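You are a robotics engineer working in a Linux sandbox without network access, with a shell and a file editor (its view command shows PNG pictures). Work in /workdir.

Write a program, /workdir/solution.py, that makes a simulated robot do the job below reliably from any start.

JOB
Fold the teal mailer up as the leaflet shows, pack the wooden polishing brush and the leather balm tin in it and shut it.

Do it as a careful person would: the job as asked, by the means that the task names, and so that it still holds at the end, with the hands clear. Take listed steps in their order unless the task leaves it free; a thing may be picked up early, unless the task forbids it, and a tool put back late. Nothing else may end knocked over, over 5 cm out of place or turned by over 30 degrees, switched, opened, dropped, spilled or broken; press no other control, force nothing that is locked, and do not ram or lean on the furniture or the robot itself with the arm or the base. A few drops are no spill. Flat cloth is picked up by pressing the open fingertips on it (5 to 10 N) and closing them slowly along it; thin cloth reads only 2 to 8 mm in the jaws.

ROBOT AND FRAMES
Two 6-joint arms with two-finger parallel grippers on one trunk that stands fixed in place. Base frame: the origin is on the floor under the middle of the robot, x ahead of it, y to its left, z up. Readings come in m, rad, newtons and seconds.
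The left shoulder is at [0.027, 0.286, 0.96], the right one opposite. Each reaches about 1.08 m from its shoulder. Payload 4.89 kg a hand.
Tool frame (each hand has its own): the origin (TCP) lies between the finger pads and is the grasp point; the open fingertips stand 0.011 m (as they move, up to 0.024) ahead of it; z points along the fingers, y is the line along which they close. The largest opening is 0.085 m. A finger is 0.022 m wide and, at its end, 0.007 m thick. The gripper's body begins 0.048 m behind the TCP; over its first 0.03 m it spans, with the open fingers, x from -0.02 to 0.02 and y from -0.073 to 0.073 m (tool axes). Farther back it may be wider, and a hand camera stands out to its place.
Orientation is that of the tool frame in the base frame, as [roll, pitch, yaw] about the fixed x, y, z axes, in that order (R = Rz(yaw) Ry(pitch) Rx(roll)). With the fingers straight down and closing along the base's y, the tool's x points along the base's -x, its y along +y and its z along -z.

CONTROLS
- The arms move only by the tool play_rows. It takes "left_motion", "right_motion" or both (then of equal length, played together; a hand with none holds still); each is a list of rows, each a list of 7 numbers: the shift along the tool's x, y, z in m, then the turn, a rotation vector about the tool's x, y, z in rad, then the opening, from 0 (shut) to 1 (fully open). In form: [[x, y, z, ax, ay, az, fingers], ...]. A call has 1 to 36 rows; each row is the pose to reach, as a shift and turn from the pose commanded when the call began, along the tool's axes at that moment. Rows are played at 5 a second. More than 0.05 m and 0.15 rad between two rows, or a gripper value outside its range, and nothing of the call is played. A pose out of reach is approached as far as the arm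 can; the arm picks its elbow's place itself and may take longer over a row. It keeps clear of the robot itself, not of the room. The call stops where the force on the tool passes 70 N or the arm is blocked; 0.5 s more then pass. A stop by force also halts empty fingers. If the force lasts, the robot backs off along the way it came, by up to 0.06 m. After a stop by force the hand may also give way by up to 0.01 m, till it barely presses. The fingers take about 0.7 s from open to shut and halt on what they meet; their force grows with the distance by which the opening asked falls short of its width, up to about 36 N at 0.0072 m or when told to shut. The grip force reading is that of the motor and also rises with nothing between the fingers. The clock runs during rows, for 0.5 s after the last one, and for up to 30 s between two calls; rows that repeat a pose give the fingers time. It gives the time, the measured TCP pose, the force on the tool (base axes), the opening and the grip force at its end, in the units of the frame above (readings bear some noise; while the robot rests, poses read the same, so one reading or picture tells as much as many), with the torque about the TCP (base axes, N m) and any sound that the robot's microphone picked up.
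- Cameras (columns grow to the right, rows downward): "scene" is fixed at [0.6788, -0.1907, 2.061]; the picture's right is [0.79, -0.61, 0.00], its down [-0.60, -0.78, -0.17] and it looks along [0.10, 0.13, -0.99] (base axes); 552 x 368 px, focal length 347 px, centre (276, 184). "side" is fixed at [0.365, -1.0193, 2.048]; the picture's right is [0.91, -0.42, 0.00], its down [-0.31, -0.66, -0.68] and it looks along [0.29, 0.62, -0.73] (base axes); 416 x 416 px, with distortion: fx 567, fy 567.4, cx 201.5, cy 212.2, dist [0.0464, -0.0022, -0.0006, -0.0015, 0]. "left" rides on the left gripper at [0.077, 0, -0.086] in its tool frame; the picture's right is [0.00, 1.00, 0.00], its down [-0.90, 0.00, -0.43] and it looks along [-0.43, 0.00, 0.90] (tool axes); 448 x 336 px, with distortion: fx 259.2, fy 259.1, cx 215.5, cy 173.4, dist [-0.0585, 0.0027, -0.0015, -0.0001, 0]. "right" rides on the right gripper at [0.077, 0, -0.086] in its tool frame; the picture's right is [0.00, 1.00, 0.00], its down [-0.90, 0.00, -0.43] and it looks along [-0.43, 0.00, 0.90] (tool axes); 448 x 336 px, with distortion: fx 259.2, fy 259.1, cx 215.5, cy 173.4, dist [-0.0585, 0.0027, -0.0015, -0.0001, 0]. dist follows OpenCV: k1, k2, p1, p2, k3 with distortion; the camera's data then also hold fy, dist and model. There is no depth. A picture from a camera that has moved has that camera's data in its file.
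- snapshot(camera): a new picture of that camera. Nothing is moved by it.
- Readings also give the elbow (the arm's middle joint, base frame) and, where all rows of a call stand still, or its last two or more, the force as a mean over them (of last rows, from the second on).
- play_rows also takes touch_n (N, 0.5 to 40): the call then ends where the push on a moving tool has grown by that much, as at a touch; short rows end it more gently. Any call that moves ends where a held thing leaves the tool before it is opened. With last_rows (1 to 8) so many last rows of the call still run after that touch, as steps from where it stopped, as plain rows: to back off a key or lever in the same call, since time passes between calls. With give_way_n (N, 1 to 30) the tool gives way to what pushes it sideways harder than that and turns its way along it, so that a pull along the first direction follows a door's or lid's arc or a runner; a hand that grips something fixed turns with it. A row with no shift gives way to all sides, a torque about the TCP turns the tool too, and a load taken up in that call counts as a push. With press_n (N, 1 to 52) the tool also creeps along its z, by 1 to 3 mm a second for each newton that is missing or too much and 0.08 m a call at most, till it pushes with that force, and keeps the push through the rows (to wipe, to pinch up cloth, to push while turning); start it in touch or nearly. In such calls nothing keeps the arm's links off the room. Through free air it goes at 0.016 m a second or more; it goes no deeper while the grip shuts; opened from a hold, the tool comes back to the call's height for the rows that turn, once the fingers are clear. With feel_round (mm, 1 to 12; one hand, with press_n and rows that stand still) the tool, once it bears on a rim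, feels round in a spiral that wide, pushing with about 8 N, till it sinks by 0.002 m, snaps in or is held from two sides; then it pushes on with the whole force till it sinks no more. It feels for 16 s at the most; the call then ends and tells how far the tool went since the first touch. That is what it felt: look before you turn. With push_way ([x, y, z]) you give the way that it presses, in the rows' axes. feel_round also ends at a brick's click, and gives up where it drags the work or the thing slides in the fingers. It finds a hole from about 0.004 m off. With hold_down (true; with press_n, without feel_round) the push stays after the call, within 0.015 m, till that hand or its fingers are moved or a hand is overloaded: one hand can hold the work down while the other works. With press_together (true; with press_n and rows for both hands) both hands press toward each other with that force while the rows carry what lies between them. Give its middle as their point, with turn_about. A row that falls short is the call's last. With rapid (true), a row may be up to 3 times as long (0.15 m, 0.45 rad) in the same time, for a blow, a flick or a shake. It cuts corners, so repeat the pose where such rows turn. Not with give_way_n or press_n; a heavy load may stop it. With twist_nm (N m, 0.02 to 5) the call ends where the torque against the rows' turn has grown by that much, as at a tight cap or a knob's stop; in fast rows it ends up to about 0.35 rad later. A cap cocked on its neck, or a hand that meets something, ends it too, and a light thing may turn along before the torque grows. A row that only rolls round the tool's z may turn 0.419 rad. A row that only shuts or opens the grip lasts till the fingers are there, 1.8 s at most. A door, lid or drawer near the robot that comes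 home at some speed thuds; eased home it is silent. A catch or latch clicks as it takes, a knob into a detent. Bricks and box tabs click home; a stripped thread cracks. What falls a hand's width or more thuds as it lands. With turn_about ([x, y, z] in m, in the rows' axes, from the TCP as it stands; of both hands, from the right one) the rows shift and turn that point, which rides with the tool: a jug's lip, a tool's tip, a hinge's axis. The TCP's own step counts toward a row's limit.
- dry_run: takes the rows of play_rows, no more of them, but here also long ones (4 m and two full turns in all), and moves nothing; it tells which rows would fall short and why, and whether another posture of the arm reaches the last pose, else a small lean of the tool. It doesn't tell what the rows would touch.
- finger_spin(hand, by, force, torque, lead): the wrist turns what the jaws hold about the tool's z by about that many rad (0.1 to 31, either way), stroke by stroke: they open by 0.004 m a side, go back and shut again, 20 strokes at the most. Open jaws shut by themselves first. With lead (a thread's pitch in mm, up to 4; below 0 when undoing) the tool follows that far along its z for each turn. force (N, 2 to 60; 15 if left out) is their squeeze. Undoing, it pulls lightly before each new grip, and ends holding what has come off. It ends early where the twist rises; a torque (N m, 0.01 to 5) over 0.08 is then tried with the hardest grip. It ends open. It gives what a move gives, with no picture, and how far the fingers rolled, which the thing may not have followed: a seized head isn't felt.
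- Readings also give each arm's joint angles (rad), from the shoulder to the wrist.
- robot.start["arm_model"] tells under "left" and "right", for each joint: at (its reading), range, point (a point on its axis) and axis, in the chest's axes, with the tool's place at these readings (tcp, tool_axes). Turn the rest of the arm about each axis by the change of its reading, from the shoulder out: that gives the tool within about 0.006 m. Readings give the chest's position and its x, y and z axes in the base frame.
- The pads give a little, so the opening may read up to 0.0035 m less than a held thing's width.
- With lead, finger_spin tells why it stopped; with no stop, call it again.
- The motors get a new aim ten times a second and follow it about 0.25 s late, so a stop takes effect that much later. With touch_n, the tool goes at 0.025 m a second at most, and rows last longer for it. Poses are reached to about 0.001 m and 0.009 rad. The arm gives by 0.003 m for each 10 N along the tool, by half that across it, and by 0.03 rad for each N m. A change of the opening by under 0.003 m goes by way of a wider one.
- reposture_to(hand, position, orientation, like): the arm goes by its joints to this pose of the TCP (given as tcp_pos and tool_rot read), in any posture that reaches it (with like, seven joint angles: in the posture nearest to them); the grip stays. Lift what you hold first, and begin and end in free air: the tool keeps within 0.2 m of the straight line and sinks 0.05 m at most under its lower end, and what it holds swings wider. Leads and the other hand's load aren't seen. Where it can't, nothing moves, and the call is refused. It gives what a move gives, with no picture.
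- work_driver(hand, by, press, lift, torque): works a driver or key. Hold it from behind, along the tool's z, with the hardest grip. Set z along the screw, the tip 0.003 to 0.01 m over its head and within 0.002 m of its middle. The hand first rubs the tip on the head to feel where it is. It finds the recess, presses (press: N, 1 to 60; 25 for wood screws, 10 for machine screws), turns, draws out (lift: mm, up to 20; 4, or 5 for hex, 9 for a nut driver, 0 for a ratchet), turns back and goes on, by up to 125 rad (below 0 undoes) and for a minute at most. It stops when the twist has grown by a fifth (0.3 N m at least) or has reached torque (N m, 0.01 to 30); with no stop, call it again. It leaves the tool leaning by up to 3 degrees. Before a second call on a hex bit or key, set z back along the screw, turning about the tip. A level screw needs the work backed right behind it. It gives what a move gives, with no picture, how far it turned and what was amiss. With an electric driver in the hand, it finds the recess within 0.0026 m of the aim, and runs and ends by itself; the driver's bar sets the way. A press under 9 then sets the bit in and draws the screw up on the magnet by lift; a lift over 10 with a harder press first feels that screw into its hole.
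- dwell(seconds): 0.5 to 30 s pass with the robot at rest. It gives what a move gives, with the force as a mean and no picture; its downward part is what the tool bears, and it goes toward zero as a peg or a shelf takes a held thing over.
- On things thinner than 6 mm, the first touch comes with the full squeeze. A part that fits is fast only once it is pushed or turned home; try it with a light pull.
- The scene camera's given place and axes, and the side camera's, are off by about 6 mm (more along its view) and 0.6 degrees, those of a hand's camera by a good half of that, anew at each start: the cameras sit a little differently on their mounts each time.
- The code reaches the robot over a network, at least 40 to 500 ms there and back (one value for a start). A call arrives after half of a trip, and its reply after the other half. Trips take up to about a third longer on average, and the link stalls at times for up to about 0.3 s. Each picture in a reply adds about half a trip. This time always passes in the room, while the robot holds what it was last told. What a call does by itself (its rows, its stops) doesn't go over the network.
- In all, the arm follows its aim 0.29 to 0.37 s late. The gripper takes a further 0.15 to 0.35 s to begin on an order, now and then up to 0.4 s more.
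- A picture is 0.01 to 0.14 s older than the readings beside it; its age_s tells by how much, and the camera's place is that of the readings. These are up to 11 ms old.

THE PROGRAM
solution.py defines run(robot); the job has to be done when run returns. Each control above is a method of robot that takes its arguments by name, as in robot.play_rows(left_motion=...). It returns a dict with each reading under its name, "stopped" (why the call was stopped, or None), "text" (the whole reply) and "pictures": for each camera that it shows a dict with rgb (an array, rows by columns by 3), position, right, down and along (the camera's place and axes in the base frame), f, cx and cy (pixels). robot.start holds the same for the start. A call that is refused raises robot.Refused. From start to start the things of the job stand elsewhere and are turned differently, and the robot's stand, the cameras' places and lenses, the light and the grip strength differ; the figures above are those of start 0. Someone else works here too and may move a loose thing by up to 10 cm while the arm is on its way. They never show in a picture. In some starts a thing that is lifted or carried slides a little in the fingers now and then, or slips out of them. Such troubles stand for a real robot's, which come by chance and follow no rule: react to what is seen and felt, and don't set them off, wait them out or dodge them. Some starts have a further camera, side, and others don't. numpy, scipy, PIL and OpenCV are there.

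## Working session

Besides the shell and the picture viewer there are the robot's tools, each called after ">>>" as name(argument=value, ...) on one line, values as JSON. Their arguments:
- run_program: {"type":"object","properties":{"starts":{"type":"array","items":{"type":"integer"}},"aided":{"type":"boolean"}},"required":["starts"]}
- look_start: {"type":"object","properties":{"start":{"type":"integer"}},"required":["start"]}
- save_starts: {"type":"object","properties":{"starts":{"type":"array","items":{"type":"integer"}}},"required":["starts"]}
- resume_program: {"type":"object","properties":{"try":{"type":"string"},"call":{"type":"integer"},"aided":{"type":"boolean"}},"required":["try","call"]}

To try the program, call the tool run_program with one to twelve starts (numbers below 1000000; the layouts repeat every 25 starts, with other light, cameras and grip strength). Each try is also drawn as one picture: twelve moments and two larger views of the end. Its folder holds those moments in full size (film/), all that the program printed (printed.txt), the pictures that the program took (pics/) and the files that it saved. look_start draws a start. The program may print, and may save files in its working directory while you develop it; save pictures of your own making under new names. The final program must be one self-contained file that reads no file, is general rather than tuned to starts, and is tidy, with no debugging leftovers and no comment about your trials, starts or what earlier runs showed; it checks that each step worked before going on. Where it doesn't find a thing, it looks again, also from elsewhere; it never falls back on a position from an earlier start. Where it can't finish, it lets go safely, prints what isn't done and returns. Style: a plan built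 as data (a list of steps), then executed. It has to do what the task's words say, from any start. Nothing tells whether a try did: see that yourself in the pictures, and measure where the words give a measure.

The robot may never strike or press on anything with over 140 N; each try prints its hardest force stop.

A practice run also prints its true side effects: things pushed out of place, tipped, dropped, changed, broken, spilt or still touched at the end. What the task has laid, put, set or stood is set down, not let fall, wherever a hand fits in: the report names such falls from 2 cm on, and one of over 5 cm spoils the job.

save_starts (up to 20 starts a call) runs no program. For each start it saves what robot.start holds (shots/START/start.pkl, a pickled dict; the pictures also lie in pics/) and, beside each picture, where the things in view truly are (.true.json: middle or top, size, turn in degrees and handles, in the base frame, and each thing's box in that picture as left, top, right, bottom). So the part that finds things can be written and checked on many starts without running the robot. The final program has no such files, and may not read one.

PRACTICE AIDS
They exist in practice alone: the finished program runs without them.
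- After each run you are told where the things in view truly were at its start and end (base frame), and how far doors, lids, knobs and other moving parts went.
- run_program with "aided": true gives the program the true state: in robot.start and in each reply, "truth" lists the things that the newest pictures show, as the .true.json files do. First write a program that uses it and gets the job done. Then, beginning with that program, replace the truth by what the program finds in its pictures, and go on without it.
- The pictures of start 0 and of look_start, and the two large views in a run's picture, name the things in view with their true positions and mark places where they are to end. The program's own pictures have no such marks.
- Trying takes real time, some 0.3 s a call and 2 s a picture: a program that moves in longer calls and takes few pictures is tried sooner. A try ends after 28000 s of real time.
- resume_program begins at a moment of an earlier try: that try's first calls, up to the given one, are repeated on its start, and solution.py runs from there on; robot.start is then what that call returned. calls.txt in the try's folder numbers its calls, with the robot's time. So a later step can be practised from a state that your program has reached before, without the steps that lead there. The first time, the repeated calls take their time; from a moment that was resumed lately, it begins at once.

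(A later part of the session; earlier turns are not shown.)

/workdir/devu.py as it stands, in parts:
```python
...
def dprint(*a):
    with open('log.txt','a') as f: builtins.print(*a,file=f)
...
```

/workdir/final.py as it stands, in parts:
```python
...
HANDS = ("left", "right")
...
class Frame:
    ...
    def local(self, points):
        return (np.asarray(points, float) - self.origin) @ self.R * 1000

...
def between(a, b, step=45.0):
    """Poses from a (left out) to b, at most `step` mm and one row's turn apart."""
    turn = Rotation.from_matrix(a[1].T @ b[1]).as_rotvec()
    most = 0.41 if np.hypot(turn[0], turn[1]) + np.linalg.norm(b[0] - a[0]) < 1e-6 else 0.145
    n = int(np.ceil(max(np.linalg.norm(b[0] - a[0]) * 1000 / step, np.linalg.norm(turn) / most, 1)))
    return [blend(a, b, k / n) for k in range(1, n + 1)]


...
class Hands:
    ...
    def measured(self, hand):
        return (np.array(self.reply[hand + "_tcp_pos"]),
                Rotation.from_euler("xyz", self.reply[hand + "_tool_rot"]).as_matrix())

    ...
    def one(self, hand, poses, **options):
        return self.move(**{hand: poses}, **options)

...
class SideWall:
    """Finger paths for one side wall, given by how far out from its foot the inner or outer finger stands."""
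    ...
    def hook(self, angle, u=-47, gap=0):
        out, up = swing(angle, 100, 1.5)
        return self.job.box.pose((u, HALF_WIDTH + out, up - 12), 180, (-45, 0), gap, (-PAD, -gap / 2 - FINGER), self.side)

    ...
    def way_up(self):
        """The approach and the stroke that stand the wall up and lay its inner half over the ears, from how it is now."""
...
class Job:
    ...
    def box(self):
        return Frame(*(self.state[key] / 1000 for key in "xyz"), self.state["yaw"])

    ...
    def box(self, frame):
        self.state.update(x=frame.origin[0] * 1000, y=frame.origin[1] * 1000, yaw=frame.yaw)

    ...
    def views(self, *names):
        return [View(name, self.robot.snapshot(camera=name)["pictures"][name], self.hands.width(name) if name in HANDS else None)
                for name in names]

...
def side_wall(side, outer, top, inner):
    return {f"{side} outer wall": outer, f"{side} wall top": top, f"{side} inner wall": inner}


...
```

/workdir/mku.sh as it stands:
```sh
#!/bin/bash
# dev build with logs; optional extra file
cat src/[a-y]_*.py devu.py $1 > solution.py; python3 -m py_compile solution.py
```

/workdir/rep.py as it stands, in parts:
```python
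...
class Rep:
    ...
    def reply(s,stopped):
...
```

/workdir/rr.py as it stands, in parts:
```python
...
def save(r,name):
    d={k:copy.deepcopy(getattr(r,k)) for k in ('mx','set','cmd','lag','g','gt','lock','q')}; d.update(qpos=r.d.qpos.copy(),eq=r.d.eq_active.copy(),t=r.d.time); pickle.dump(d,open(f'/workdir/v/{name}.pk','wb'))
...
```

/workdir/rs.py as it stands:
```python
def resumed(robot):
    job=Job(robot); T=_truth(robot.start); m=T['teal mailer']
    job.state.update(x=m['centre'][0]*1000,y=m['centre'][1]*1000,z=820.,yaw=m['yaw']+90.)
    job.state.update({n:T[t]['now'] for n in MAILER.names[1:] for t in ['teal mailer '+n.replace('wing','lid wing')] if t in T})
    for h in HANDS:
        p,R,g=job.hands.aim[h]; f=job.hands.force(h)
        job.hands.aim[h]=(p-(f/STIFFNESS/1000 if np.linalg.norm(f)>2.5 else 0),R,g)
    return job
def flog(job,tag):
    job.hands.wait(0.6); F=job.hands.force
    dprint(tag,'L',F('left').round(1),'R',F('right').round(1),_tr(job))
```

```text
truly, parts that move: teal mailer right inner wall turns from 90 (shut) to 0 (open) degrees: 0 at the start, 0 to 108.9 on the way, 87.1 at the end; teal mailer right wall top turns from 90 (shut) to 0 (open) degrees: 0 at the start, 0 to 98.4 on the way, 92.3 at the end; teal mailer right outer wall turns from 90 (shut) to 0 (open) degrees: 0 at the start, 0 to 90.4 on the way, 89.6 at the end; teal mailer right front ear turns from 90 (shut) to 0 (open) degrees: -0 at the start, -2.2 to 156.2 on the way, 89.5 at the end; teal mailer right back ear turns from 90 (shut) to 0 (open) degrees: 0 at the start, -1.1 to 151.7 on the way, 89.6 at the end; teal mailer front wall turns from 90 (shut) to 0 (open) degrees: 0 at the start, -4.5 to 135.5 on the way, 87.3 at the end; teal mailer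 right lid wing turns from 90 (shut) to 0 (open) degrees: 0 at the start, -0.3 to 172 on the way, 95.7 at the end; teal mailer back wall turns from 90 (shut) to 0 (open) degrees: -0 at the start, -0.9 to 136.2 on the way, 91.2 at the end
The mailer is folded, packed and shut.

start 169: the program ran to its end; ended at 475 s after 223 calls; force stops 0; side effects: none; picture: runs/058_start169/film.png
truly, at the start (base frame, m): teal mailer middle [0.736, -0.041, 0.821], turned -124.0 degrees; wooden polishing brush middle [0.818, -0.357, 0.834], turned -95.0 degrees; teal mailer inside top [0.739, -0.043, 0.823], turned -124.0 degrees; leather balm tin middle [0.754, 0.262, 0.832], turned -65.0 degrees; teal mailer right inner wall middle [0.622, -0.21, 0.821], turned to 0.0 degrees (shut 90.0, open 0.0); teal mailer front wall middle [0.657, 0.012, 0.821], turned to 0.0 degrees (shut 90.0, open 0.0); teal mailer left front ear middle [0.729, 0.118, 0.821], turned to -0.0 degrees (shut 90.0, open 0.0); teal mailer right wall top middle [0.641, -0.182, 0.821], turned to 0.0 degrees (shut 90.0, open 0.0); teal mailer right outer wall middle [0.661, -0.153, 0.821], turned to 0.0 degrees (shut 90.0, open 0.0); teal mailer right back ear middle [0.742, -0.2, 0.821], turned to 0.0 degrees (shut 90.0, open 0.0); teal mailer right lid wing middle [0.83, -0.243, 0.821], turned to 0.0 degrees (shut 90.0, open 0.0); teal mailer right front ear middle [0.586, -0.095, 0.821], turned to -0.0 degrees (shut 90.0, open 0.0); teal mailer left outer wall middle [0.811, 0.071, 0.821], turned to 0.0 degrees (shut 90.0, open 0.0); teal mailer left wall top middle [0.831, 0.1, 0.821], turned to 0.0 degrees (shut 90.0, open 0.0); teal mailer left inner wall middle [0.85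, 0.128, 0.821], turned to 0.0 degrees (shut 90.0, open 0.0); yellow polishing cloth middle [0.741, -0.625, 0.842]
truly, at the end (base frame, m): teal mailer middle [0.675, -0.043, 0.821], turned -90.0 degrees; wooden polishing brush middle [0.679, -0.021, 0.837], turned -38.0 degrees; teal mailer inside top [0.679, -0.043, 0.823], turned -90.0 degrees; leather balm tin middle [0.698, -0.081, 0.835], turned -101.0 degrees; teal mailer right wall top middle [0.676, -0.143, 0.884], turned to 92.7 degrees (shut 90.0, open 0.0); teal mailer left wall top middle [0.674, 0.058, 0.884], turned to 91.6 degrees (shut 90.0, open 0.0); teal mailer right front ear middle [0.638, -0.143, 0.853], turned to 89.5 degrees (shut 90.0, open 0.0); teal mailer left front ear middle [0.637, 0.057, 0.853], turned to 89.5 degrees (shut 90.0, open 0.0); teal mailer right lid wing middle [0.675, -0.133, 0.859], turned to 94.4 degrees (shut 90.0, open 0.0); teal mailer left lid wing middle [0.674, 0.047, 0.859], turned to 95.7 degrees (shut 90.0, open 0.0); teal mailer right outer wall middle [0.676, -0.146, 0.853], turned to 89.6 degrees (shut 90.0, open 0.0); teal mailer right inner wall middle [0.675, -0.139, 0.853], turned to 86.7 degrees (shut 90.0, open 0.0); teal mailer lid middle [0.675, -0.043, 0.882], turned to 90.9 degrees (shut 90.0, open 0.0); teal mailer left outer wall middle [0.674, 0.061, 0.853], turned to 89.6 degrees (shut 90.0, open 0.0); teal mailer left inner wall middle [0.674, 0.054, 0.853], turned to 87.7 degrees (shut 90.0, open 0.0); teal mailer front wall middle [0.609, -0.043, 0.853], turned to 86.6 degrees (shut 90.0, open 0.0)
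truly, parts that move: teal mailer right inner wall turns from 90 (shut) to 0 (open) degrees: 0 at the start, 0 to 108.9 on the way, 86.7 at the end; teal mailer front wall turns from 90 (shut) to 0 (open) degrees: 0 at the start, -4.2 to 135.8 on the way, 86.6 at the end; teal mailer left front ear turns from 90 (shut) to 0 (open) degrees: -0 at the start, -2.7 to 155.6 on the way, 89.5 at the end; teal mailer right wall top turns from 90 (shut) to 0 (open) degrees: 0 at the start, 0 to 98 on the way, 92.7 at the end; teal mailer right outer wall turns from 90 (shut) to 0 (open) degrees: 0 at the start, 0 to 90.4 on the way, 89.6 at the end; teal mailer right back ear turns from 90 (shut) to 0 (open) degrees: 0 at the start, -1 to 151.7 on the way, 89.6 at the end; teal mailer right lid wing turns from 90 (shut) to 0 (open) degrees: 0 at the start, -1.2 to 172 on the way, 94.4 at the end; teal mailer right front ear turns from 90 (shut) to 0 (open) degrees: -0 at the start, -2.7 to 151.6 on the way, 89.5 at the end
The mailer is folded, packed and shut.
```

```bash
cd /workdir && head -3 runs/058_start166/calls.txt | cut -c1-300; grep -n -i -B7 -A4 "70 N\|limit" runs/058_start166/calls.txt | cut -c1-260; echo; ls runs/058_start165/pics | grep png | tail -32 | tr '\n' ' '; sed -n '205,240p' runs/058_start165/calls.txt | cut -c1-200
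```

```text
1 0.2 s snapshot
2 4.5 s play_rows
3 4.9 s snapshot

153_right.png 164_left.png 165_right.png 176_left.png 177_right.png 187_left.png 188_right.png 189_scene.png 191_right.png 193_right.png 204_left.png 205_right.png 207_left.png 208_right.png 210_scene.png 212_left.png 214_left.png 221_left.png 223_right.png 225_left.png 226_right.png 228_scene.png 230_left.png 232_left.png 243_left.png 244_right.png 246_left.png 247_right.png 261_left.png 262_right.png 264_left.png 265_right.png 205 494.4 s snapshot
206 497.7 s play_rows
207 498.2 s snapshot
208 499.0 s snapshot
209 501.8 s play_rows
210 505.4 s play_rows
211 507.2 s play_rows
212 509.0 s play_rows
213 511.8 s play_rows
214 514.0 s play_rows
215 516.5 s play_rows
216 518.7 s play_rows
217 520.8 s play_rows
218 524.8 s dwell
219 526.6 s play_rows
220 529.4 s play_rows
221 529.9 s snapshot
222 530.6 s snapshot
223 536.2 s play_rows
224 536.9 s snapshot
225 537.7 s snapshot
226 541.4 s play_rows
```

View /workdir/runs/058_start166/film.png

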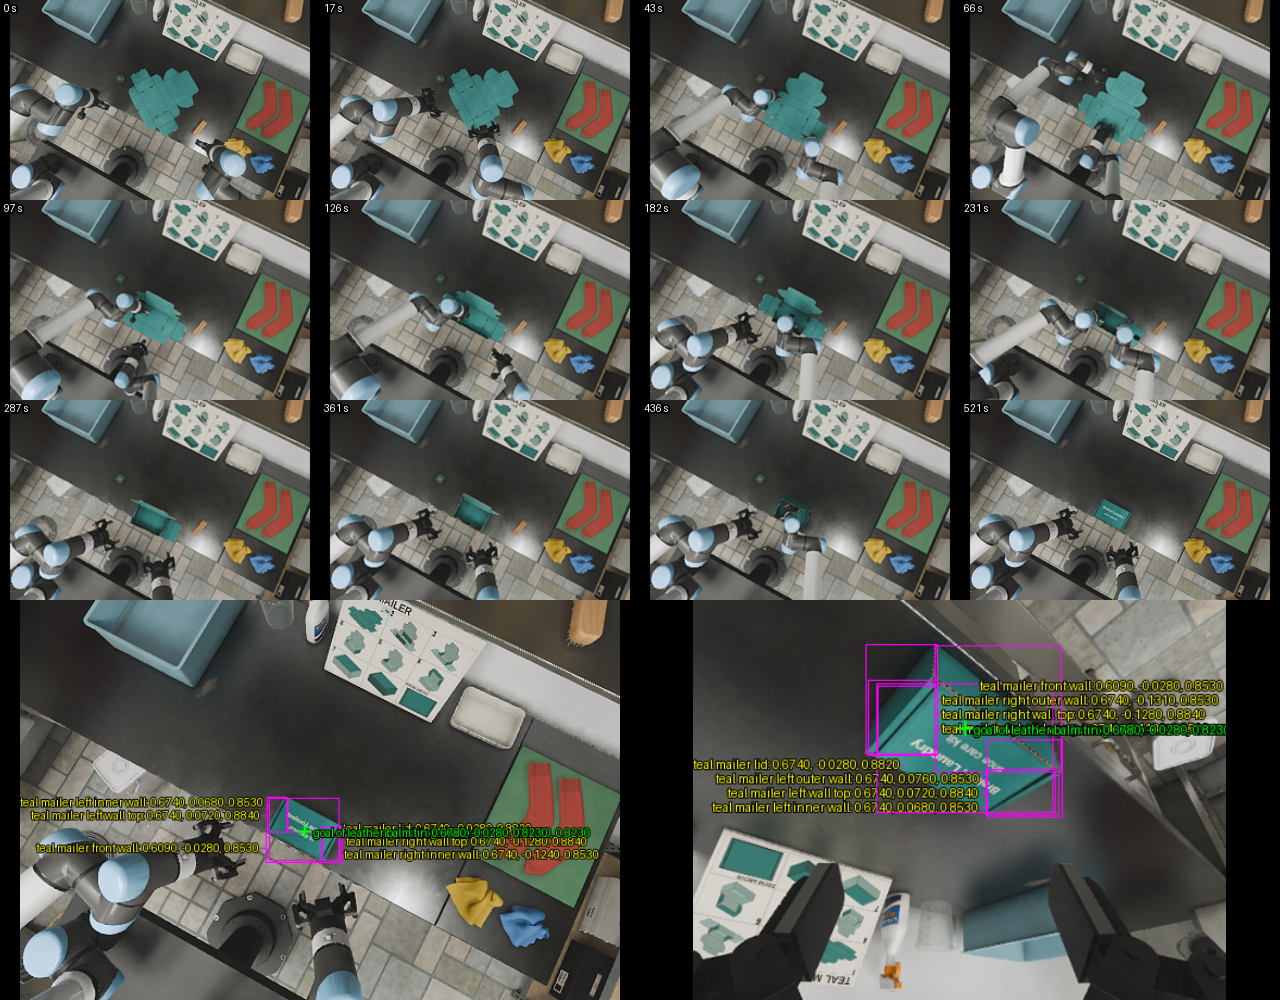

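```bash
cd /workdir && awk '$2>235 && $2<312' runs/058_start166/calls.txt | tr '\n' ';'; echo; ls runs/058_start166/pics | grep png | tr '\n' ' '; echo; cat rs.py; ls runs/058_start166/film; grep -l "70 N" runs/*/printed.txt runs/*/log.txt 2>/dev/null | tr '\n' ' '
```

```text
97 237.0 s play_rows;98 238.9 s play_rows;99 241.8 s play_rows;100 243.6 s play_rows;101 245.7 s play_rows;102 248.1 s play_rows;103 248.5 s snapshot;104 249.2 s snapshot;105 256.7 s play_rows;106 259.3 s play_rows;107 261.1 s play_rows;108 263.4 s play_rows;109 263.8 s snapshot;110 264.4 s snapshot;111 269.7 s play_rows;112 271.4 s play_rows;113 273.0 s play_rows;114 276.3 s play_rows;115 280.0 s play_rows;116 283.4 s play_rows;117 286.7 s play_rows;118 288.2 s play_rows;119 288.6 s snapshot;120 289.3 s snapshot;121 297.2 s play_rows;122 298.9 s play_rows;123 302.9 s play_rows;124 306.0 s play_rows;125 310.0 s play_rows;
000_left.png 000_right.png 000_scene.png 000_side.png 001_scene.png 003_left.png 004_right.png 007_left.png 008_right.png 011_left.png 012_right.png 013_scene.png 021_left.png 022_right.png 024_left.png 025_right.png 033_left.png 034_right.png 056_left.png 057_right.png 070_left.png 071_right.png 084_left.png 085_right.png 096_left.png 097_right.png 103_left.png 104_right.png 115_left.png 116_right.png 131_left.png 132_right.png 138_left.png 139_right.png 150_left.png 151_right.png 164_left.png 165_right.png 170_left.png 171_right.png 181_left.png 182_right.png 193_left.png 194_right.png 204_left.png 205_right.png 206_scene.png 208_right.png 210_right.png 221_left.png 222_right.png 224_left.png 225_right.png 227_scene.png 229_left.png 231_left.png 242_left.png 243_right.png 245_left.png 246_right.png 259_left.png 260_right.png 262_left.png 263_right.png 

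def resumed(robot):
    job=Job(robot); T=_truth(robot.start); m=T['teal mailer']
    job.state.update(x=m['centre'][0]*1000,y=m['centre'][1]*1000,z=820.,yaw=m['yaw']+90.)
    job.state.update({n:T[t]['now'] for n in MAILER.names[1:] for t in ['teal mailer '+n.replace('wing','lid wing')] if t in T})
    for h in HANDS:
        p,R,g=job.hands.aim[h]; f=job.hands.force(h)
        job.hands.aim[h]=(p-(f/STIFFNESS/1000 if np.linalg.norm(f)>2.5 else 0),R,g)
    return job
def flog(job,tag):
    job.hands.wait(0.6); F=job.hands.force
    dprint(tag,'L',F('left').round(1),'R',F('right').round(1),_tr(job))
00_0s.png
01_17s.png
02_43s.png
03_66s.png
04_97s.png
05_126s.png
06_182s.png
07_231s.png
08_287s.png
09_361s.png
10_436s.png
11_521s.png
runs/038_start114/printed.txt runs/058_start166/printed.txt runs/038_start114/log.txt runs/039_start118/log.txt 
```

```bash
cd /workdir && cat > t44.py <<'E'

def run(robot):
    job=resumed(robot); H=job.hands
    dprint('true box',job.box.origin.round(4),job.box.yaw)
    wall=SideWall(job,'right')
    p,R=H.measured('right'); q,Q,_=wall.hook(-5,-85)
    dy=Rotation.from_matrix(R@Q.T).as_euler('xyz',degrees=True); dprint('dyaw',dy.round(2))
    job.state['yaw']+=dy[2]; q,Q,_=wall.hook(-5,-85); dprint('dpos',((p-q)*1000).round(1))
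    job.state['x']+=(p-q)[0]*1000; job.state['y']+=(p-q)[1]*1000
    H.aim['right']=wall.hook(-5,-85); H.aim['left']=(*H.aim['left'][:2],0.0)
    dprint('left tip',job.box.local(H.measured('left')[0]).round(1)); flog(job,'start')
    job.state.update(side_wall('right',0,0,0))
    _,stroke=wall.way_up()
    st=[H.aim['right']]+stroke; rows=[p for a,b in zip(st,st[1:]) for p in between(a,b)]
    dprint(len(rows),'rows')
    for k,r in enumerate(rows):
        s=H.one('right',[r],may_stop=True)
        flog(job,f'row {k+1} {job.box.local(r[0]).round()}')
        dprint('    el',np.round(H.reply['left_elbow'],2),np.round(H.reply['right_elbow'],2),'tq',np.round(H.reply['left_wrist_torque'],1),np.round(H.reply['right_wrist_torque'],1))
        if k in (9,11,12,13): job.views('scene','left','right')
        if s: break
E
cat rs.py t44.py > /tmp/x.py && ./mku.sh /tmp/x.py
```

```text
(no output)
```

>>> resume_program(try="058_start166", call=113, aided=true)

```text
start 166: the program ran to its end; ended at 322 s after 47 calls; force stops 0; side effects: care box is still touched; care box right inner is still touched; picture: runs/059_start166/film.png
truly, at the start (base frame, m): teal mailer middle [0.755, 0.004, 0.821], turned -123.0 degrees; wooden polishing brush middle [0.743, -0.344, 0.834], turned -104.0 degrees; teal mailer inside top [0.758, 0.001, 0.823], turned -123.0 degrees; leather balm tin middle [0.783, 0.281, 0.832], turned -93.0 degrees; teal mailer left front ear middle [0.746, 0.163, 0.821], turned to -0.0 degrees (shut 90.0, open 0.0); teal mailer front wall middle [0.675, 0.056, 0.821], turned to 0.0 degrees (shut 90.0, open 0.0); teal mailer right inner wall middle [0.643, -0.168, 0.821], turned to 0.0 degrees (shut 90.0, open 0.0);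 teal mailer right wall top middle [0.662, -0.139, 0.821], turned to 0.0 degrees (shut 90.0, open 0.0); teal mailer right back ear middle [0.763, -0.156, 0.821], turned to 0.0 degrees (shut 90.0, open 0.0); teal mailer left outer wall middle [0.828, 0.117, 0.821], turned to 0.0 degrees (shut 90.0, open 0.0); teal mailer left wall top middle [0.847, 0.146, 0.821], turned to 0.0 degrees (shut 90.0, open 0.0); teal mailer right outer wall middle [0.681, -0.11, 0.821], turned to 0.0 degrees (shut 90.0, open 0.0); teal mailer right lid wing middle [0.851, -0.197, 0.821], turned to 0.0 degrees (shut 90.0, open 0.0); teal mailer left inner wall middle [0.866, 0.175, 0.821], turned to 0.0 degrees (shut 90.0, open 0.0); yellow polishing cloth middle [0.741, -0.625, 0.842]; teal mailer right front ear middle [0.605, -0.053, 0.821], turned to -0.0 degrees (shut 90.0, open 0.0)
truly, at the end (base frame, m): teal mailer middle [0.624, -0.038, 0.821], turned -89.0 degrees; wooden polishing brush middle [0.743, -0.344, 0.834], turned -104.0 degrees; teal mailer inside top [0.628, -0.038, 0.823], turned -89.0 degrees; leather balm tin middle [0.783, 0.281, 0.832], turned -93.0 degrees; teal mailer right wall top middle [0.626, -0.138, 0.886], turned to 70.7 degrees (shut 90.0, open 0.0); teal mailer right inner wall middle [0.625, -0.104, 0.891], turned to 11.3 degrees (shut 90.0, open 0.0); teal mailer left inner wall middle [0.622, 0.058, 0.853], turned to 85.9 degrees (shut 90.0, open 0.0); teal mailer left outer wall middle [0.622, 0.065, 0.853], turned to 89.6 degrees (shut 90.0, open 0.0); teal mailer right outer wall middle [0.626, -0.141, 0.853], turned to 90.4 degrees (shut 90.0, open 0.0); teal mailer right front ear middle [0.589, -0.139, 0.853], turned to 90.0 degrees (shut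 90.0, open 0.0); teal mailer left back ear middle [0.66, 0.062, 0.853], turned to 89.5 degrees (shut 90.0, open 0.0); teal mailer left wall top middle [0.622, 0.062, 0.884], turned to 93.5 degrees (shut 90.0, open 0.0); teal mailer left front ear middle [0.586, 0.061, 0.852], turned to 89.6 degrees (shut 90.0, open 0.0); teal mailer back wall middle [0.69, -0.037, 0.853], turned to 86.3 degrees (shut 90.0, open 0.0); teal mailer right back ear middle [0.663, -0.138, 0.854], turned to 90.0 degrees (shut 90.0, open 0.0); teal mailer front wall middle [0.559, -0.039, 0.853], turned to 88.4 degrees (shut 90.0, open 0.0)
truly, parts that move: teal mailer left front ear turns from 90 (shut) to 0 (open) degrees: -0 at the start, -1.8 to 153.8 on the way, 89.6 at the end; teal mailer front wall turns from 90 (shut) to 0 (open) degrees: 0 at the start, -4.3 to 135.3 on the way, 88.4 at the end; teal mailer right inner wall turns from 90 (shut) to 0 (open) degrees: 0 at the start, 0 to 12.6 on the way, 11.3 at the end; teal mailer right wall top turns from 90 (shut) to 0 (open) degrees: 0 at the start, 0 to 70.7 on the way, 70.7 at the end; teal mailer right back ear turns from 90 (shut) to 0 (open) degrees: 0 at the start, -1.1 to 150.4 on the way, 90 at the end; teal mailer left outer wall turns from 90 (shut) to 0 (open) degrees: 0 at the start, 0 to 96.2 on the way, 89.6 at the end; teal mailer left wall top turns from 90 (shut) to 0 (open) degrees: 0 at the start, 0 to 94.9 on the way, 93.5 at the end; teal mailer right outer wall turns from 90 (shut) to 0 (open) degrees: 0 at the start, 0 to 90.4 on the way, 90.4 at the end
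```

```bash
cd /workdir && d=$(ls -d runs/*_start166 | tail -1); echo $d; cut -c1-210 $d/log.txt; ls $d/pics | grep png | tr '\n' ' '
```

```text
runs/059_start166
true box [ 0.621 -0.038  0.82 ] -1.0
dyaw [-0.07 -0.09  0.84]
dpos [-2.2 -1.8  1.5]
left tip [ 6.6 48.1 28.3]
start L [-1.   1.5 29.4] R [ 0.1 -0.4  0.2]  TRUE [2, 2, 1],-1 F=91 B=89 lfe=90 lbe=90 lw=6 low=90 lwt=94 liw=86
17 rows
row 1 [ -72. -209.  -13.] L [ 0.9 -1.4 29. ] R [-0.  -0.2 -0.2]  TRUE [2, 2, 1],-1 F=91 B=89 lfe=90 lbe=90 low=90 lwt=94 liw=86 rfe=81
    el [0.28 0.33 1.31] [ 0.31 -0.39  1.3 ] tq [ 0.1 -0.  -0. ] [ 0.  0. -0.]
row 2 [ -72. -209.   10.] L [ 1.  -0.5 29.2] R [-1.3 -0.6 -0.3]  TRUE [2, 2, 1],-1 F=91 B=89 lfe=90 lbe=90 low=90 lwt=94 liw=86 rfe=81 row=6 rwt=2
    el [0.28 0.33 1.31] [ 0.28 -0.39  1.32] tq [ 0.1 -0.  -0. ] [ 0.  0. -0.]
row 3 [ -72. -204.   30.] L [ 0.7 -0.9 29.2] R [-1.5  0.2 -1.1]  TRUE [2, 2, 1],-1 F=90 B=89 lfe=90 lbe=90 low=90 lwt=94 liw=86 rfe=81 row=15 rwt=5 riw=4
    el [0.28 0.33 1.31] [ 0.26 -0.39  1.33] tq [ 0.1 -0.   0. ] [ 0.   0.1 -0. ]
row 4 [ -72. -195.   49.] L [ 0.9 -0.5 28.7] R [-1.4 -1.7 -0.6]  TRUE [2, 2, 1],-1 F=89 B=88 lfe=90 lbe=90 low=90 lwt=94 liw=86 rfe=82 row=26 rwt=6 riw=5
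    el [0.28 0.33 1.31] [ 0.23 -0.39  1.35] tq [ 0.1 -0.   0. ] [-0.  0.  0.]
row 5 [ -72. -183.   66.] L [ 1.1 -0.3 28.8] R [-1.2 -0.5 -1.2]  TRUE [3, 2, 1],-1 F=88 B=86 lfe=90 lbe=90 low=90 lwt=94 liw=86 rfe=84 row=41 rwt=6 riw=5
    el [0.28 0.33 1.31] [ 0.21 -0.38  1.36] tq [ 0.2 -0.  -0. ] [-0.  0.  0.]
row 6 [ -70. -177.   79.] L [ 0.9 -0.4 29.2] R [-0.1 -1.1  0. ]  TRUE [3, 2, 1],-1 F=88 B=86 lfe=90 lbe=90 low=90 lwt=94 liw=86 rfe=86 row=55 rwt=5 riw=4
    el [0.28 0.33 1.31] [ 0.19 -0.38  1.36] tq [ 0.2 -0.   0. ] [0. 0. 0.]
row 7 [ -66. -169.   88.] L [ 1.1 -0.1 28.9] R [-0.3 -1.3 -0.2]  TRUE [3, 2, 1],-1 F=88 B=86 lfe=90 lbe=90 low=90 lwt=94 liw=86 rfe=88 row=68 rwt=4 riw=4
    el [0.28 0.33 1.31] [ 0.18 -0.38  1.37] tq [ 0.2 -0.   0. ] [-0. -0.  0.]
row 8 [ -61. -155.   93.] L [ 0.9 -0.4 29.1] R [-0.1 -1.  -0.2]  TRUE [3, 2, 1],-1 F=88 B=86 lfe=90 lbe=90 low=90 lwt=94 liw=86 rfe=89 rbe=88 row=80 rwt=4 riw=3
    el [0.28 0.33 1.31] [ 0.18 -0.38  1.36] tq [ 0.1 -0.  -0. ] [-0. -0. -0.]
row 9 [ -54. -147.  102.] L [ 0.7 -0.2 29. ] R [ 0.2 -0.7 -0.2]  TRUE [3, 2, 1],-1 F=88 B=86 lfe=90 lbe=90 low=90 lwt=94 liw=86 rfe=89 rbe=89 row=85 rwt=4 riw=3
    el [0.28 0.33 1.31] [ 0.16 -0.39  1.37] tq [ 0.1 -0.   0. ] [0. 0. 0.]
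row 10 [ -47. -139.  111.] L [ 1.8 -0.4 28.8] R [-3.1 -0.9 -1.4]  TRUE [4, 2, 1],0 F=88 B=86 lfe=90 lbe=90 low=90 lwt=94 liw=86 rfe=90 rbe=90 row=90 rwt=4 riw=2
    el [0.28 0.33 1.31] [ 0.15 -0.39  1.38] tq [ 0.1 -0.1  0. ] [-0.1 -0.1  0.1]
row 11 [ -40. -133.  114.] L [ 3.   0.5 28.3] R [ 0.2 -1.9 -0.3]  TRUE [5, 1, 1],1 F=88 B=86 lfe=90 lbe=90 low=90 lwt=94 liw=86 rfe=90 rbe=90 row=90 rwt=8 riw=7
    el [0.28 0.33 1.32] [ 0.15 -0.39  1.37] tq [ 0.1 -0.1  0. ] [-0.  0. -0.]
row 12 [ -33. -128.  117.] L [ 2.9  0.3 28.5] R [-0.9 -2.4 -0. ]  TRUE [5, 1, 1],1 F=88 B=86 lfe=90 lbe=90 low=90 lwt=94 liw=86 rfe=90 row=90 rwt=11 riw=9
    el [0.28 0.33 1.32] [ 0.14 -0.39  1.38] tq [ 0.1 -0.1  0. ] [-0.  -0.   0.1]
row 13 [ -28. -122.  117.] L [ 2.9  0.2 28.3] R [-0.9 -2.6  0.4]  TRUE [5, 2, 1],1 F=88 B=86 lfe=90 lbe=90 low=90 lwt=94 liw=86 rfe=90 row=90 rwt=14 riw=12
    el [0.28 0.33 1.32] [ 0.15 -0.39  1.38] tq [ 0.2 -0.1 -0. ] [-0.  0.  0.]
row 14 [ -23. -116.  117.] L [ 2.7  0.8 28.4] R [ 0.  -2.5  0.8]  TRUE [5, 2, 1],1 F=88 B=86 lfe=90 lbe=90 low=90 lwt=94 liw=86 rfe=90 row=90 rwt=18 riw=13
    el [0.28 0.33 1.32] [ 0.16 -0.39  1.37] tq [ 0.1 -0.1 -0. ] [-0.  0.  0.]
row 15 [ -14. -102.  111.] L [ 2.   0.3 28.4] R [-1.2 -2.2  1.2]  TRUE [5, 2, 1],1 F=88 B=86 lfe=90 lbe=90 low=90 lwt=94 liw=86 rfe=90 row=90 rwt=36 riw=12
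    el [0.28 0.33 1.31] [ 0.19 -0.38  1.36] tq [ 0.2 -0.  -0. ] [0.  0.  0.1]
row 16 [-10. -92. 101.] L [ 2.   0.4 28.8] R [-1.  -1.1  1.7]  TRUE [5, 2, 1],1 F=88 B=86 lfe=90 lbe=90 low=90 lwt=94 liw=86 rfe=90 rbe=90 row=90 rwt=55 riw=12
    el [0.28 0.33 1.31] [ 0.21 -0.38  1.35] tq [ 0.1 -0.1 -0. ] [0. 0. 0.]
row 17 [-10. -87.  91.] L [ 2.1  0.5 28.6] R [-0.6 -1.3  2.1]  TRUE [5, 2, 1],1 F=88 B=86 lfe=90 lbe=90 low=90 lwt=94 liw=86 rfe=90 rbe=90 row=90 rwt=71 riw=11
    el [0.28 0.33 1.31] [ 0.21 -0.37  1.36] tq [ 0.1 -0.1  0. ] [0. 0. 0.]
168_scene.png 169_left.png 170_right.png 175_scene.png 176_left.png 177_right.png 180_scene.png 181_left.png 182_right.png 185_scene.png 186_left.png 187_right.png 
```

```bash
cd /workdir && cat > t45.py <<'E'

def run(robot):
    dprint(robot.start['text'])
    job=resumed(robot); H=job.hands
    for h in HANDS: dprint(h,job.box.local(H.measured(h)[0]).round(1))
    job.views('scene','left','right')
    flog(job,'after')
E
cat rs.py t45.py > /tmp/x.py && ./mku.sh /tmp/x.py
```

```text
(no output)
```

>>> resume_program(try="058_start166", call=114, aided=true)

```text
start 166: the program ran to its end; ended at 270 s after 4 calls; force stops 0; side effects: care box is still touched; care box right inner is still touched; picture: runs/060_start166/film.png
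truly, at the start (base frame, m): teal mailer middle [0.755, 0.004, 0.821], turned -123.0 degrees; wooden polishing brush middle [0.743, -0.344, 0.834], turned -104.0 degrees; teal mailer inside top [0.758, 0.001, 0.823], turned -123.0 degrees; leather balm tin middle [0.783, 0.281, 0.832], turned -93.0 degrees; teal mailer left front ear middle [0.746, 0.163, 0.821], turned to -0.0 degrees (shut 90.0, open 0.0); teal mailer front wall middle [0.675, 0.056, 0.821], turned to 0.0 degrees (shut 90.0, open 0.0); teal mailer right inner wall middle [0.643, -0.168, 0.821], turned to 0.0 degrees (shut 90.0, open 0.0); teal mailer right wall top middle [0.662, -0.139, 0.821], turned to 0.0 degrees (shut 90.0, open 0.0); teal mailer right back ear middle [0.763, -0.156, 0.821], turned to 0.0 degrees (shut 90.0, open 0.0); teal mailer left outer wall middle [0.828, 0.117, 0.821], turned to 0.0 degrees (shut 90.0, open 0.0); teal mailer left wall top middle [0.847, 0.146, 0.821], turned to 0.0 degrees (shut 90.0, open 0.0); teal mailer right outer wall middle [0.681, -0.11, 0.821], turned to 0.0 degrees (shut 90.0, open 0.0); teal mailer right lid wing middle [0.851, -0.197, 0.821], turned to 0.0 degrees (shut 90.0, open 0.0); teal mailer left inner wall middle [0.866, 0.175, 0.821], turned to 0.0 degrees (shut 90.0, open 0.0); yellow polishing cloth middle [0.741, -0.625, 0.842]; teal mailer right front ear middle [0.605, -0.053, 0.821], turned to -0.0 degrees (shut 90.0, open 0.0)
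truly, at the end (base frame, m): teal mailer middle [0.626, -0.039, 0.821], turned -88.0 degrees; wooden polishing brush middle [0.743, -0.344, 0.834], turned -104.0 degrees; teal mailer inside top [0.63, -0.039, 0.823], turned -88.0 degrees; leather balm tin middle [0.783, 0.281, 0.832], turned -93.0 degrees; teal mailer right wall top middle [0.629, -0.138, 0.886], turned to 72.2 degrees (shut 90.0, open 0.0); teal mailer right inner wall middle [0.628, -0.104, 0.89], turned to 10.8 degrees (shut 90.0, open 0.0); teal mailer left inner wall middle [0.623, 0.058, 0.853], turned to 86.1 degrees (shut 90.0, open 0.0); teal mailer left outer wall middle [0.623, 0.065, 0.853], turned to 89.6 degrees (shut 90.0, open 0.0); teal mailer right front ear middle [0.593, -0.14, 0.852], turned to 90.0 degrees (shut 90.0, open 0.0); teal mailer right outer wall middle [0.629, -0.142, 0.853], turned to 90.4 degrees (shut 90.0, open 0.0); teal mailer left wall top middle [0.623, 0.061, 0.884], turned to 93.3 degrees (shut 90.0, open 0.0); teal mailer back wall middle [0.692, -0.037, 0.853], turned to 86.3 degrees (shut 90.0, open 0.0); teal mailer right back ear middle [0.666, -0.137, 0.854], turned to 90.0 degrees (shut 90.0, open 0.0); teal mailer front wall middle [0.561, -0.041, 0.853], turned to 88.4 degrees (shut 90.0, open 0.0); teal mailer right lid wing middle [0.703, -0.152, 0.948], turned to -0.3 degrees (shut 90.0, open 0.0); teal mailer lid middle [0.699, -0.036, 0.947], turned to -0.8 degrees (shut 90.0, open 0.0)
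truly, parts that move: teal mailer left front ear turns from 90 (shut) to 0 (open) degrees: -0 at the start, -0 to -0 on the way, -0 at the end; teal mailer front wall turns from 90 (shut) to 0 (open) degrees: 0 at the start, 0 to 91 on the way, 88.4 at the end; teal mailer right inner wall turns from 90 (shut) to 0 (open) degrees: 0 at the start, 0 to 12.1 on the way, 10.8 at the end; teal mailer right wall top turns from 90 (shut) to 0 (open) degrees: 0 at the start, 0 to 72.2 on the way, 72.2 at the end; teal mailer right back ear turns from 90 (shut) to 0 (open) degrees: 0 at the start, 0 to 90 on the way, 90 at the end; teal mailer left outer wall turns from 90 (shut) to 0 (open) degrees: 0 at the start, 0 to 89.6 on the way, 89.6 at the end; teal mailer left wall top turns from 90 (shut) to 0 (open) degrees: 0 at the start, 0 to 93.6 on the way, 93.3 at the end; teal mailer right outer wall turns from 90 (shut) to 0 (open) degrees: 0 at the start, 0 to 90.4 on the way, 90.4 at the end
```

```bash
cd /workdir && d=$(ls -d runs/*_start166 | tail -1); echo $d; cut -c1-330 $d/log.txt | grep -v "^$" | head -40; ls $d/pics | grep png | tr '\n' ' '; grep -B3 -A2 "70 N" runs/038_start114/log.txt runs/039_start118/log.txt | cut -c1-260
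```

```text
runs/060_start166
t: 266.4
left_tcp_pos: [0.6267, 0.0084, 0.8483]
left_tool_rot: [3.126, 0.262, 1.566]
left_contact_force: [3.2, 0.5, 28.7]
left_wrist_torque: [0.14, -0.06, -0.01]
left_width: 0.0001
left_grasp_force: 27.3
left_joint angles: [0.351, 0.6, 0.0, 1.628, 2.334, 1.33, -1.21]
left_elbow: [0.2817, 0.3313, 1.3115]
right_tcp_pos: [0.6095, -0.1271, 0.9107]
right_tool_rot: [-3.141, 0.087, 3.136]
right_contact_force: [-0.6, -0.4, 2.0]
right_wrist_torque: [0.01, 0.02, 0.02]
right_width: 0.0527
right_grasp_force: 0.1
right_joint angles: [0.283, 0.384, 0.0, 1.754, 2.222, 1.595, 0.286]
right_elbow: [0.2103, -0.3685, 1.3531]
right joints allow a turn about the tool's z of: [2.618, -3.316]
chest position: [-0.0005, -0.0001, 0.96]
chest axes: [[1.0, 0.0001, 0.0006], [-0.0001, 1.0, 0.0], [-0.0006, 0.0, 1.0]]
left [ 2.4 47.3 28.3]
right [-19.6 -87.5  90.7]
after L [ 3.3  0.3 28.6] R [-0.6 -1.1  2.2]  TRUE [0, 0, 1],0 F=88 B=86 low=90 lwt=93 liw=86 rfe=90 rbe=90 row=90 rwt=72 riw=11
147_scene.png 148_left.png 149_right.png runs/038_start114/log.txt-== look6 t=142 662,-41,-6.5 a=0.84 F=73 B=74 lfe=79 lbe=80 rfe=78 rbe=78  TRUE [-1, 0, 1],1 F=74 lfe=78 lbe=77 lw=8 rfe=79 rbe=78
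runs/038_start114/log.txt-== look7 t=154 627,-39,0.1 a=0.87 F=73 B=72 lfe=79 lbe=80 rfe=79 rbe=79  TRUE [1, 2, 1],0 F=74 lfe=78 lbe=77 lw=8 rfe=78 rbe=78
runs/038_start114/log.txt-held t=159 L [0, 0, 0] R [-2, -1, 30] r[1, 0, 13] w 0 0  TRUE [-1, 0, 1],-0 F=74 B=71 lfe=78 rfe=78 rbe=78
runs/038_start114/log.txt:   STOP stopped in row 12 (right hand): the force on the tool passed its limit at 70 N (the readings are from after the stop); the commanded pose is now the measured one [0. 1. 0.] [-2.  1.  8.]
runs/038_start114/log.txt-== look8 t=171 633,-49,-1.9 a=0.89 F=72 B=71 lfe=79 lbe=81 low=44 rfe=78 rbe=80  TRUE [6, -10, 1],-2 F=73 lfe=78 lbe=77 lw=8 low=42 rfe=78 rbe=77
runs/038_start114/log.txt-== look9 t=182 626,-48,-0.2 a=0.88 F=73 B=71 lfe=79 lbe=81 low=43 rfe=78 rbe=80  TRUE [0, 1, 1],0 F=73 lfe=78 lbe=77 lw=8 low=42 rfe=78 rbe=77
--
runs/039_start118/log.txt-pinch t=317 L [0, -2, 32] R [2, 2, -2] l[3, -3, 16] r[0, 0, -2] w 0 9  TRUE [8, 2, 1],-0 F=86 B=86 lfe=90 lbe=90 low=90 lwt=93 liw=87 rfe=90 rbe=90 row=90 rwt=71 riw=109
runs/039_start118/log.txt-shut t=318 L [1, -2, 31] R [-2, 2, 14] l[3, -3, 16] r[0, 2, 5] w 0 10 heard: click, click  TRUE [8, 2, 1],-0 F=86 B=86 lfe=90 lbe=90 low=90 lwt=93 liw=87 rfe=90 rbe=90 row=90 rwt=89 riw=92
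runs/039_start118/log.txt-INJECT lock the right side wall call 7 row 3/7 t=320 L [3, -3, 30] R [-2, 0, 38] l[3, -3, 16] r[0, 2, 18] w 0 10  TRUE [8, 2, 1],-0 F=86 B=86 lfe=90 lbe=90 low=90 lwt=93 liw=87 rfe=90 rbe=90 row=90 rwt=90 riw=90
runs/039_start118/log.txt:   STOP stopped in row 9 (left hand): the force on the tool passed its limit at 70 N (the readings are from after the stop); the commanded pose is now the measured one [-1. -0.  3.] [-1.  0.  0.]
runs/039_start118/log.txt:   STOP stopped in row 4 (right hand): the force on the tool passed its limit at 70 N (the readings are from after the stop); the commanded pose is now the measured one [-1.  1.  2.] [-5.  2.  4.]
runs/039_start118/log.txt-== look12 t=337 643,-48,3.1 a=0.87 F=85 B=86 lfe=90 lbe=90 low=91 lwt=93 liw=87 rfe=90 rbe=90 row=89 rwt=93 riw=87  TRUE [9, 4, 1],1 lfe=90 lw=7 low=90 lwt=93 liw=87 rfe=90 row=90 rwt=92 riw=88
runs/039_start118/log.txt-== look13 t=350 673,-46,0.2 a=0.86 F=85 B=85 lfe=90 lbe=90 low=90 lwt=93 liw=87 rfe=90 rbe=90 row=89 rwt=93 riw=87  TRUE [1, 1, 1],0 lfe=90 lw=7 low=90 lwt=93 liw=87 rfe=90 row=90 rwt=92 riw=88
```

```bash
cd /workdir && cat kin.py | head -60; python3 -c "
from PIL import Image
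d='runs/059_start166/pics/'
W=Image.new('RGB',(1344,840))
for k,n in enumerate(('175','180')):
    W.paste(Image.open(d+n+'_scene.png').crop((60,130,330,330)).resize((672,498),Image.LANCZOS),(672*k,0))
for k,n in enumerate(('176_left','177_right','182_right')): W.paste(Image.open(d+n+'.png'),(448*k,500))
W.save('v/m.png')"
```

```text
import numpy as np, pickle
from scipy.spatial.transform import Rotation as Rot
class Arm:
    def __init__(s, m, chest=(0,0,0.96)):
        s.at=np.array(m['at']); s.rng=np.array(m['range']); s.pt=np.array(m['point'])+chest; s.ax=np.array(m['axis'])
        s.tcp=np.array(m['tcp'])+chest; s.R=np.array(m['tool_axes']).T
        s.idx=[0,1,3,4,5,6]
    def fk(s,q):
        R=np.eye(3); t=np.zeros(3); P=[];A=[]
        for i in s.idx:
            a=s.ax[i]/np.linalg.norm(s.ax[i]); P.append(R@s.pt[i]+t); A.append(R@a)
            Ri=Rot.from_rotvec(a*(q[i]-s.at[i])).as_matrix()
            t=t+R@(s.pt[i]-Ri@s.pt[i]); R=R@Ri
        return R@s.tcp+t, R@s.R, np.array(P), np.array(A)
    def ik(s,p,R,q0,it=60):
        q=np.array(q0,float)
        for _ in range(it):
            p1,R1,P,A=s.fk(q)
            e=np.r_[p-p1,0.3*Rot.from_matrix(R@R1.T).as_rotvec()]
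            if np.linalg.norm(e)<1e-5: break
            J=np.r_[np.cross(A,p1-P).T,0.3*A.T]
            d=J.T@np.linalg.solve(J@J.T+1e-5*np.eye(6),e)
            d*=min(1,0.3/np.abs(d).max())
            q[s.idx]+=d; q=np.clip(q,s.rng[:,0],s.rng[:,1])
        return q,np.linalg.norm(e)
def load():
    d=pickle.load(open('/workdir/shots/0/start.pkl','rb'))
    return {h:Arm(d['arm_model'][h]) for h in ('left','right')}
```

View /workdir/v/m.png

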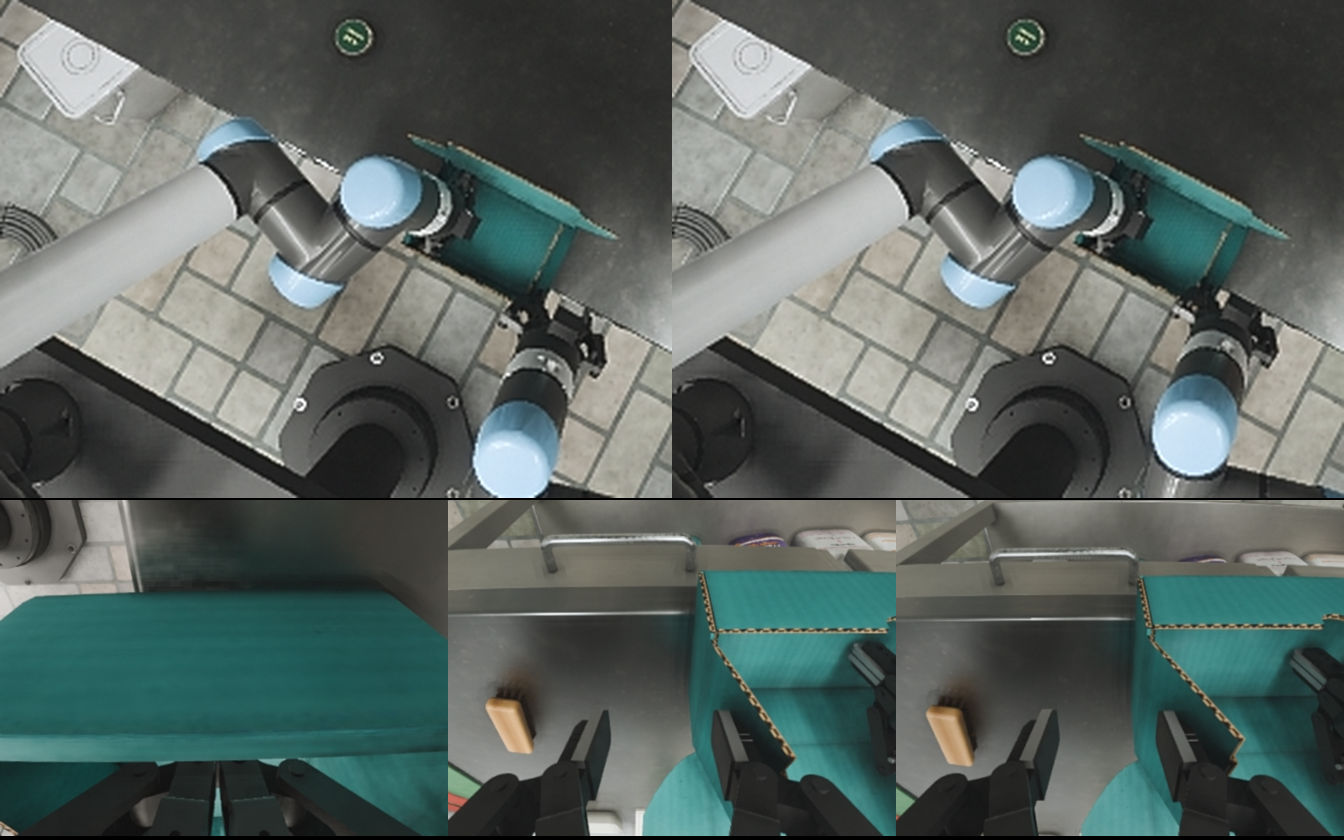

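```bash
cd /workdir && python3 -c "
from PIL import Image,ImageDraw
d='runs/058_start165/pics/'
W=Image.new('RGB',(1344,672))
for k,n in enumerate(('212_left','214_left','221_left','228_scene','230_left','232_left')):
    W.paste(Image.open(d+n+'.png').resize((448,336)),(448*(k%3),336*(k//3))); ImageDraw.Draw(W).text((448*(k%3)+4,336*(k//3)+4),n,fill='yellow')
W.save('v/m.png')"; sed -n '170,200p' runs/058_start165/calls.txt | tr '\n' ';'
```

```text
170 427.8 s snapshot;171 428.6 s snapshot;172 431.4 s play_rows;173 432.2 s snapshot;174 435.1 s play_rows;175 435.6 s snapshot;176 437.6 s play_rows;177 438.1 s snapshot;178 440.0 s play_rows;179 442.5 s play_rows;180 445.1 s play_rows;181 450.2 s play_rows;182 453.0 s play_rows;183 454.4 s play_rows;184 454.9 s snapshot;185 455.8 s snapshot;186 459.2 s play_rows;187 459.7 s snapshot;188 460.4 s snapshot;189 463.3 s play_rows;190 463.9 s snapshot;191 467.0 s play_rows;192 467.5 s snapshot;193 469.4 s play_rows;194 469.9 s snapshot;195 472.5 s play_rows;196 474.6 s play_rows;197 477.0 s play_rows;198 478.3 s play_rows;199 482.5 s play_rows;200 485.9 s play_rows;
```

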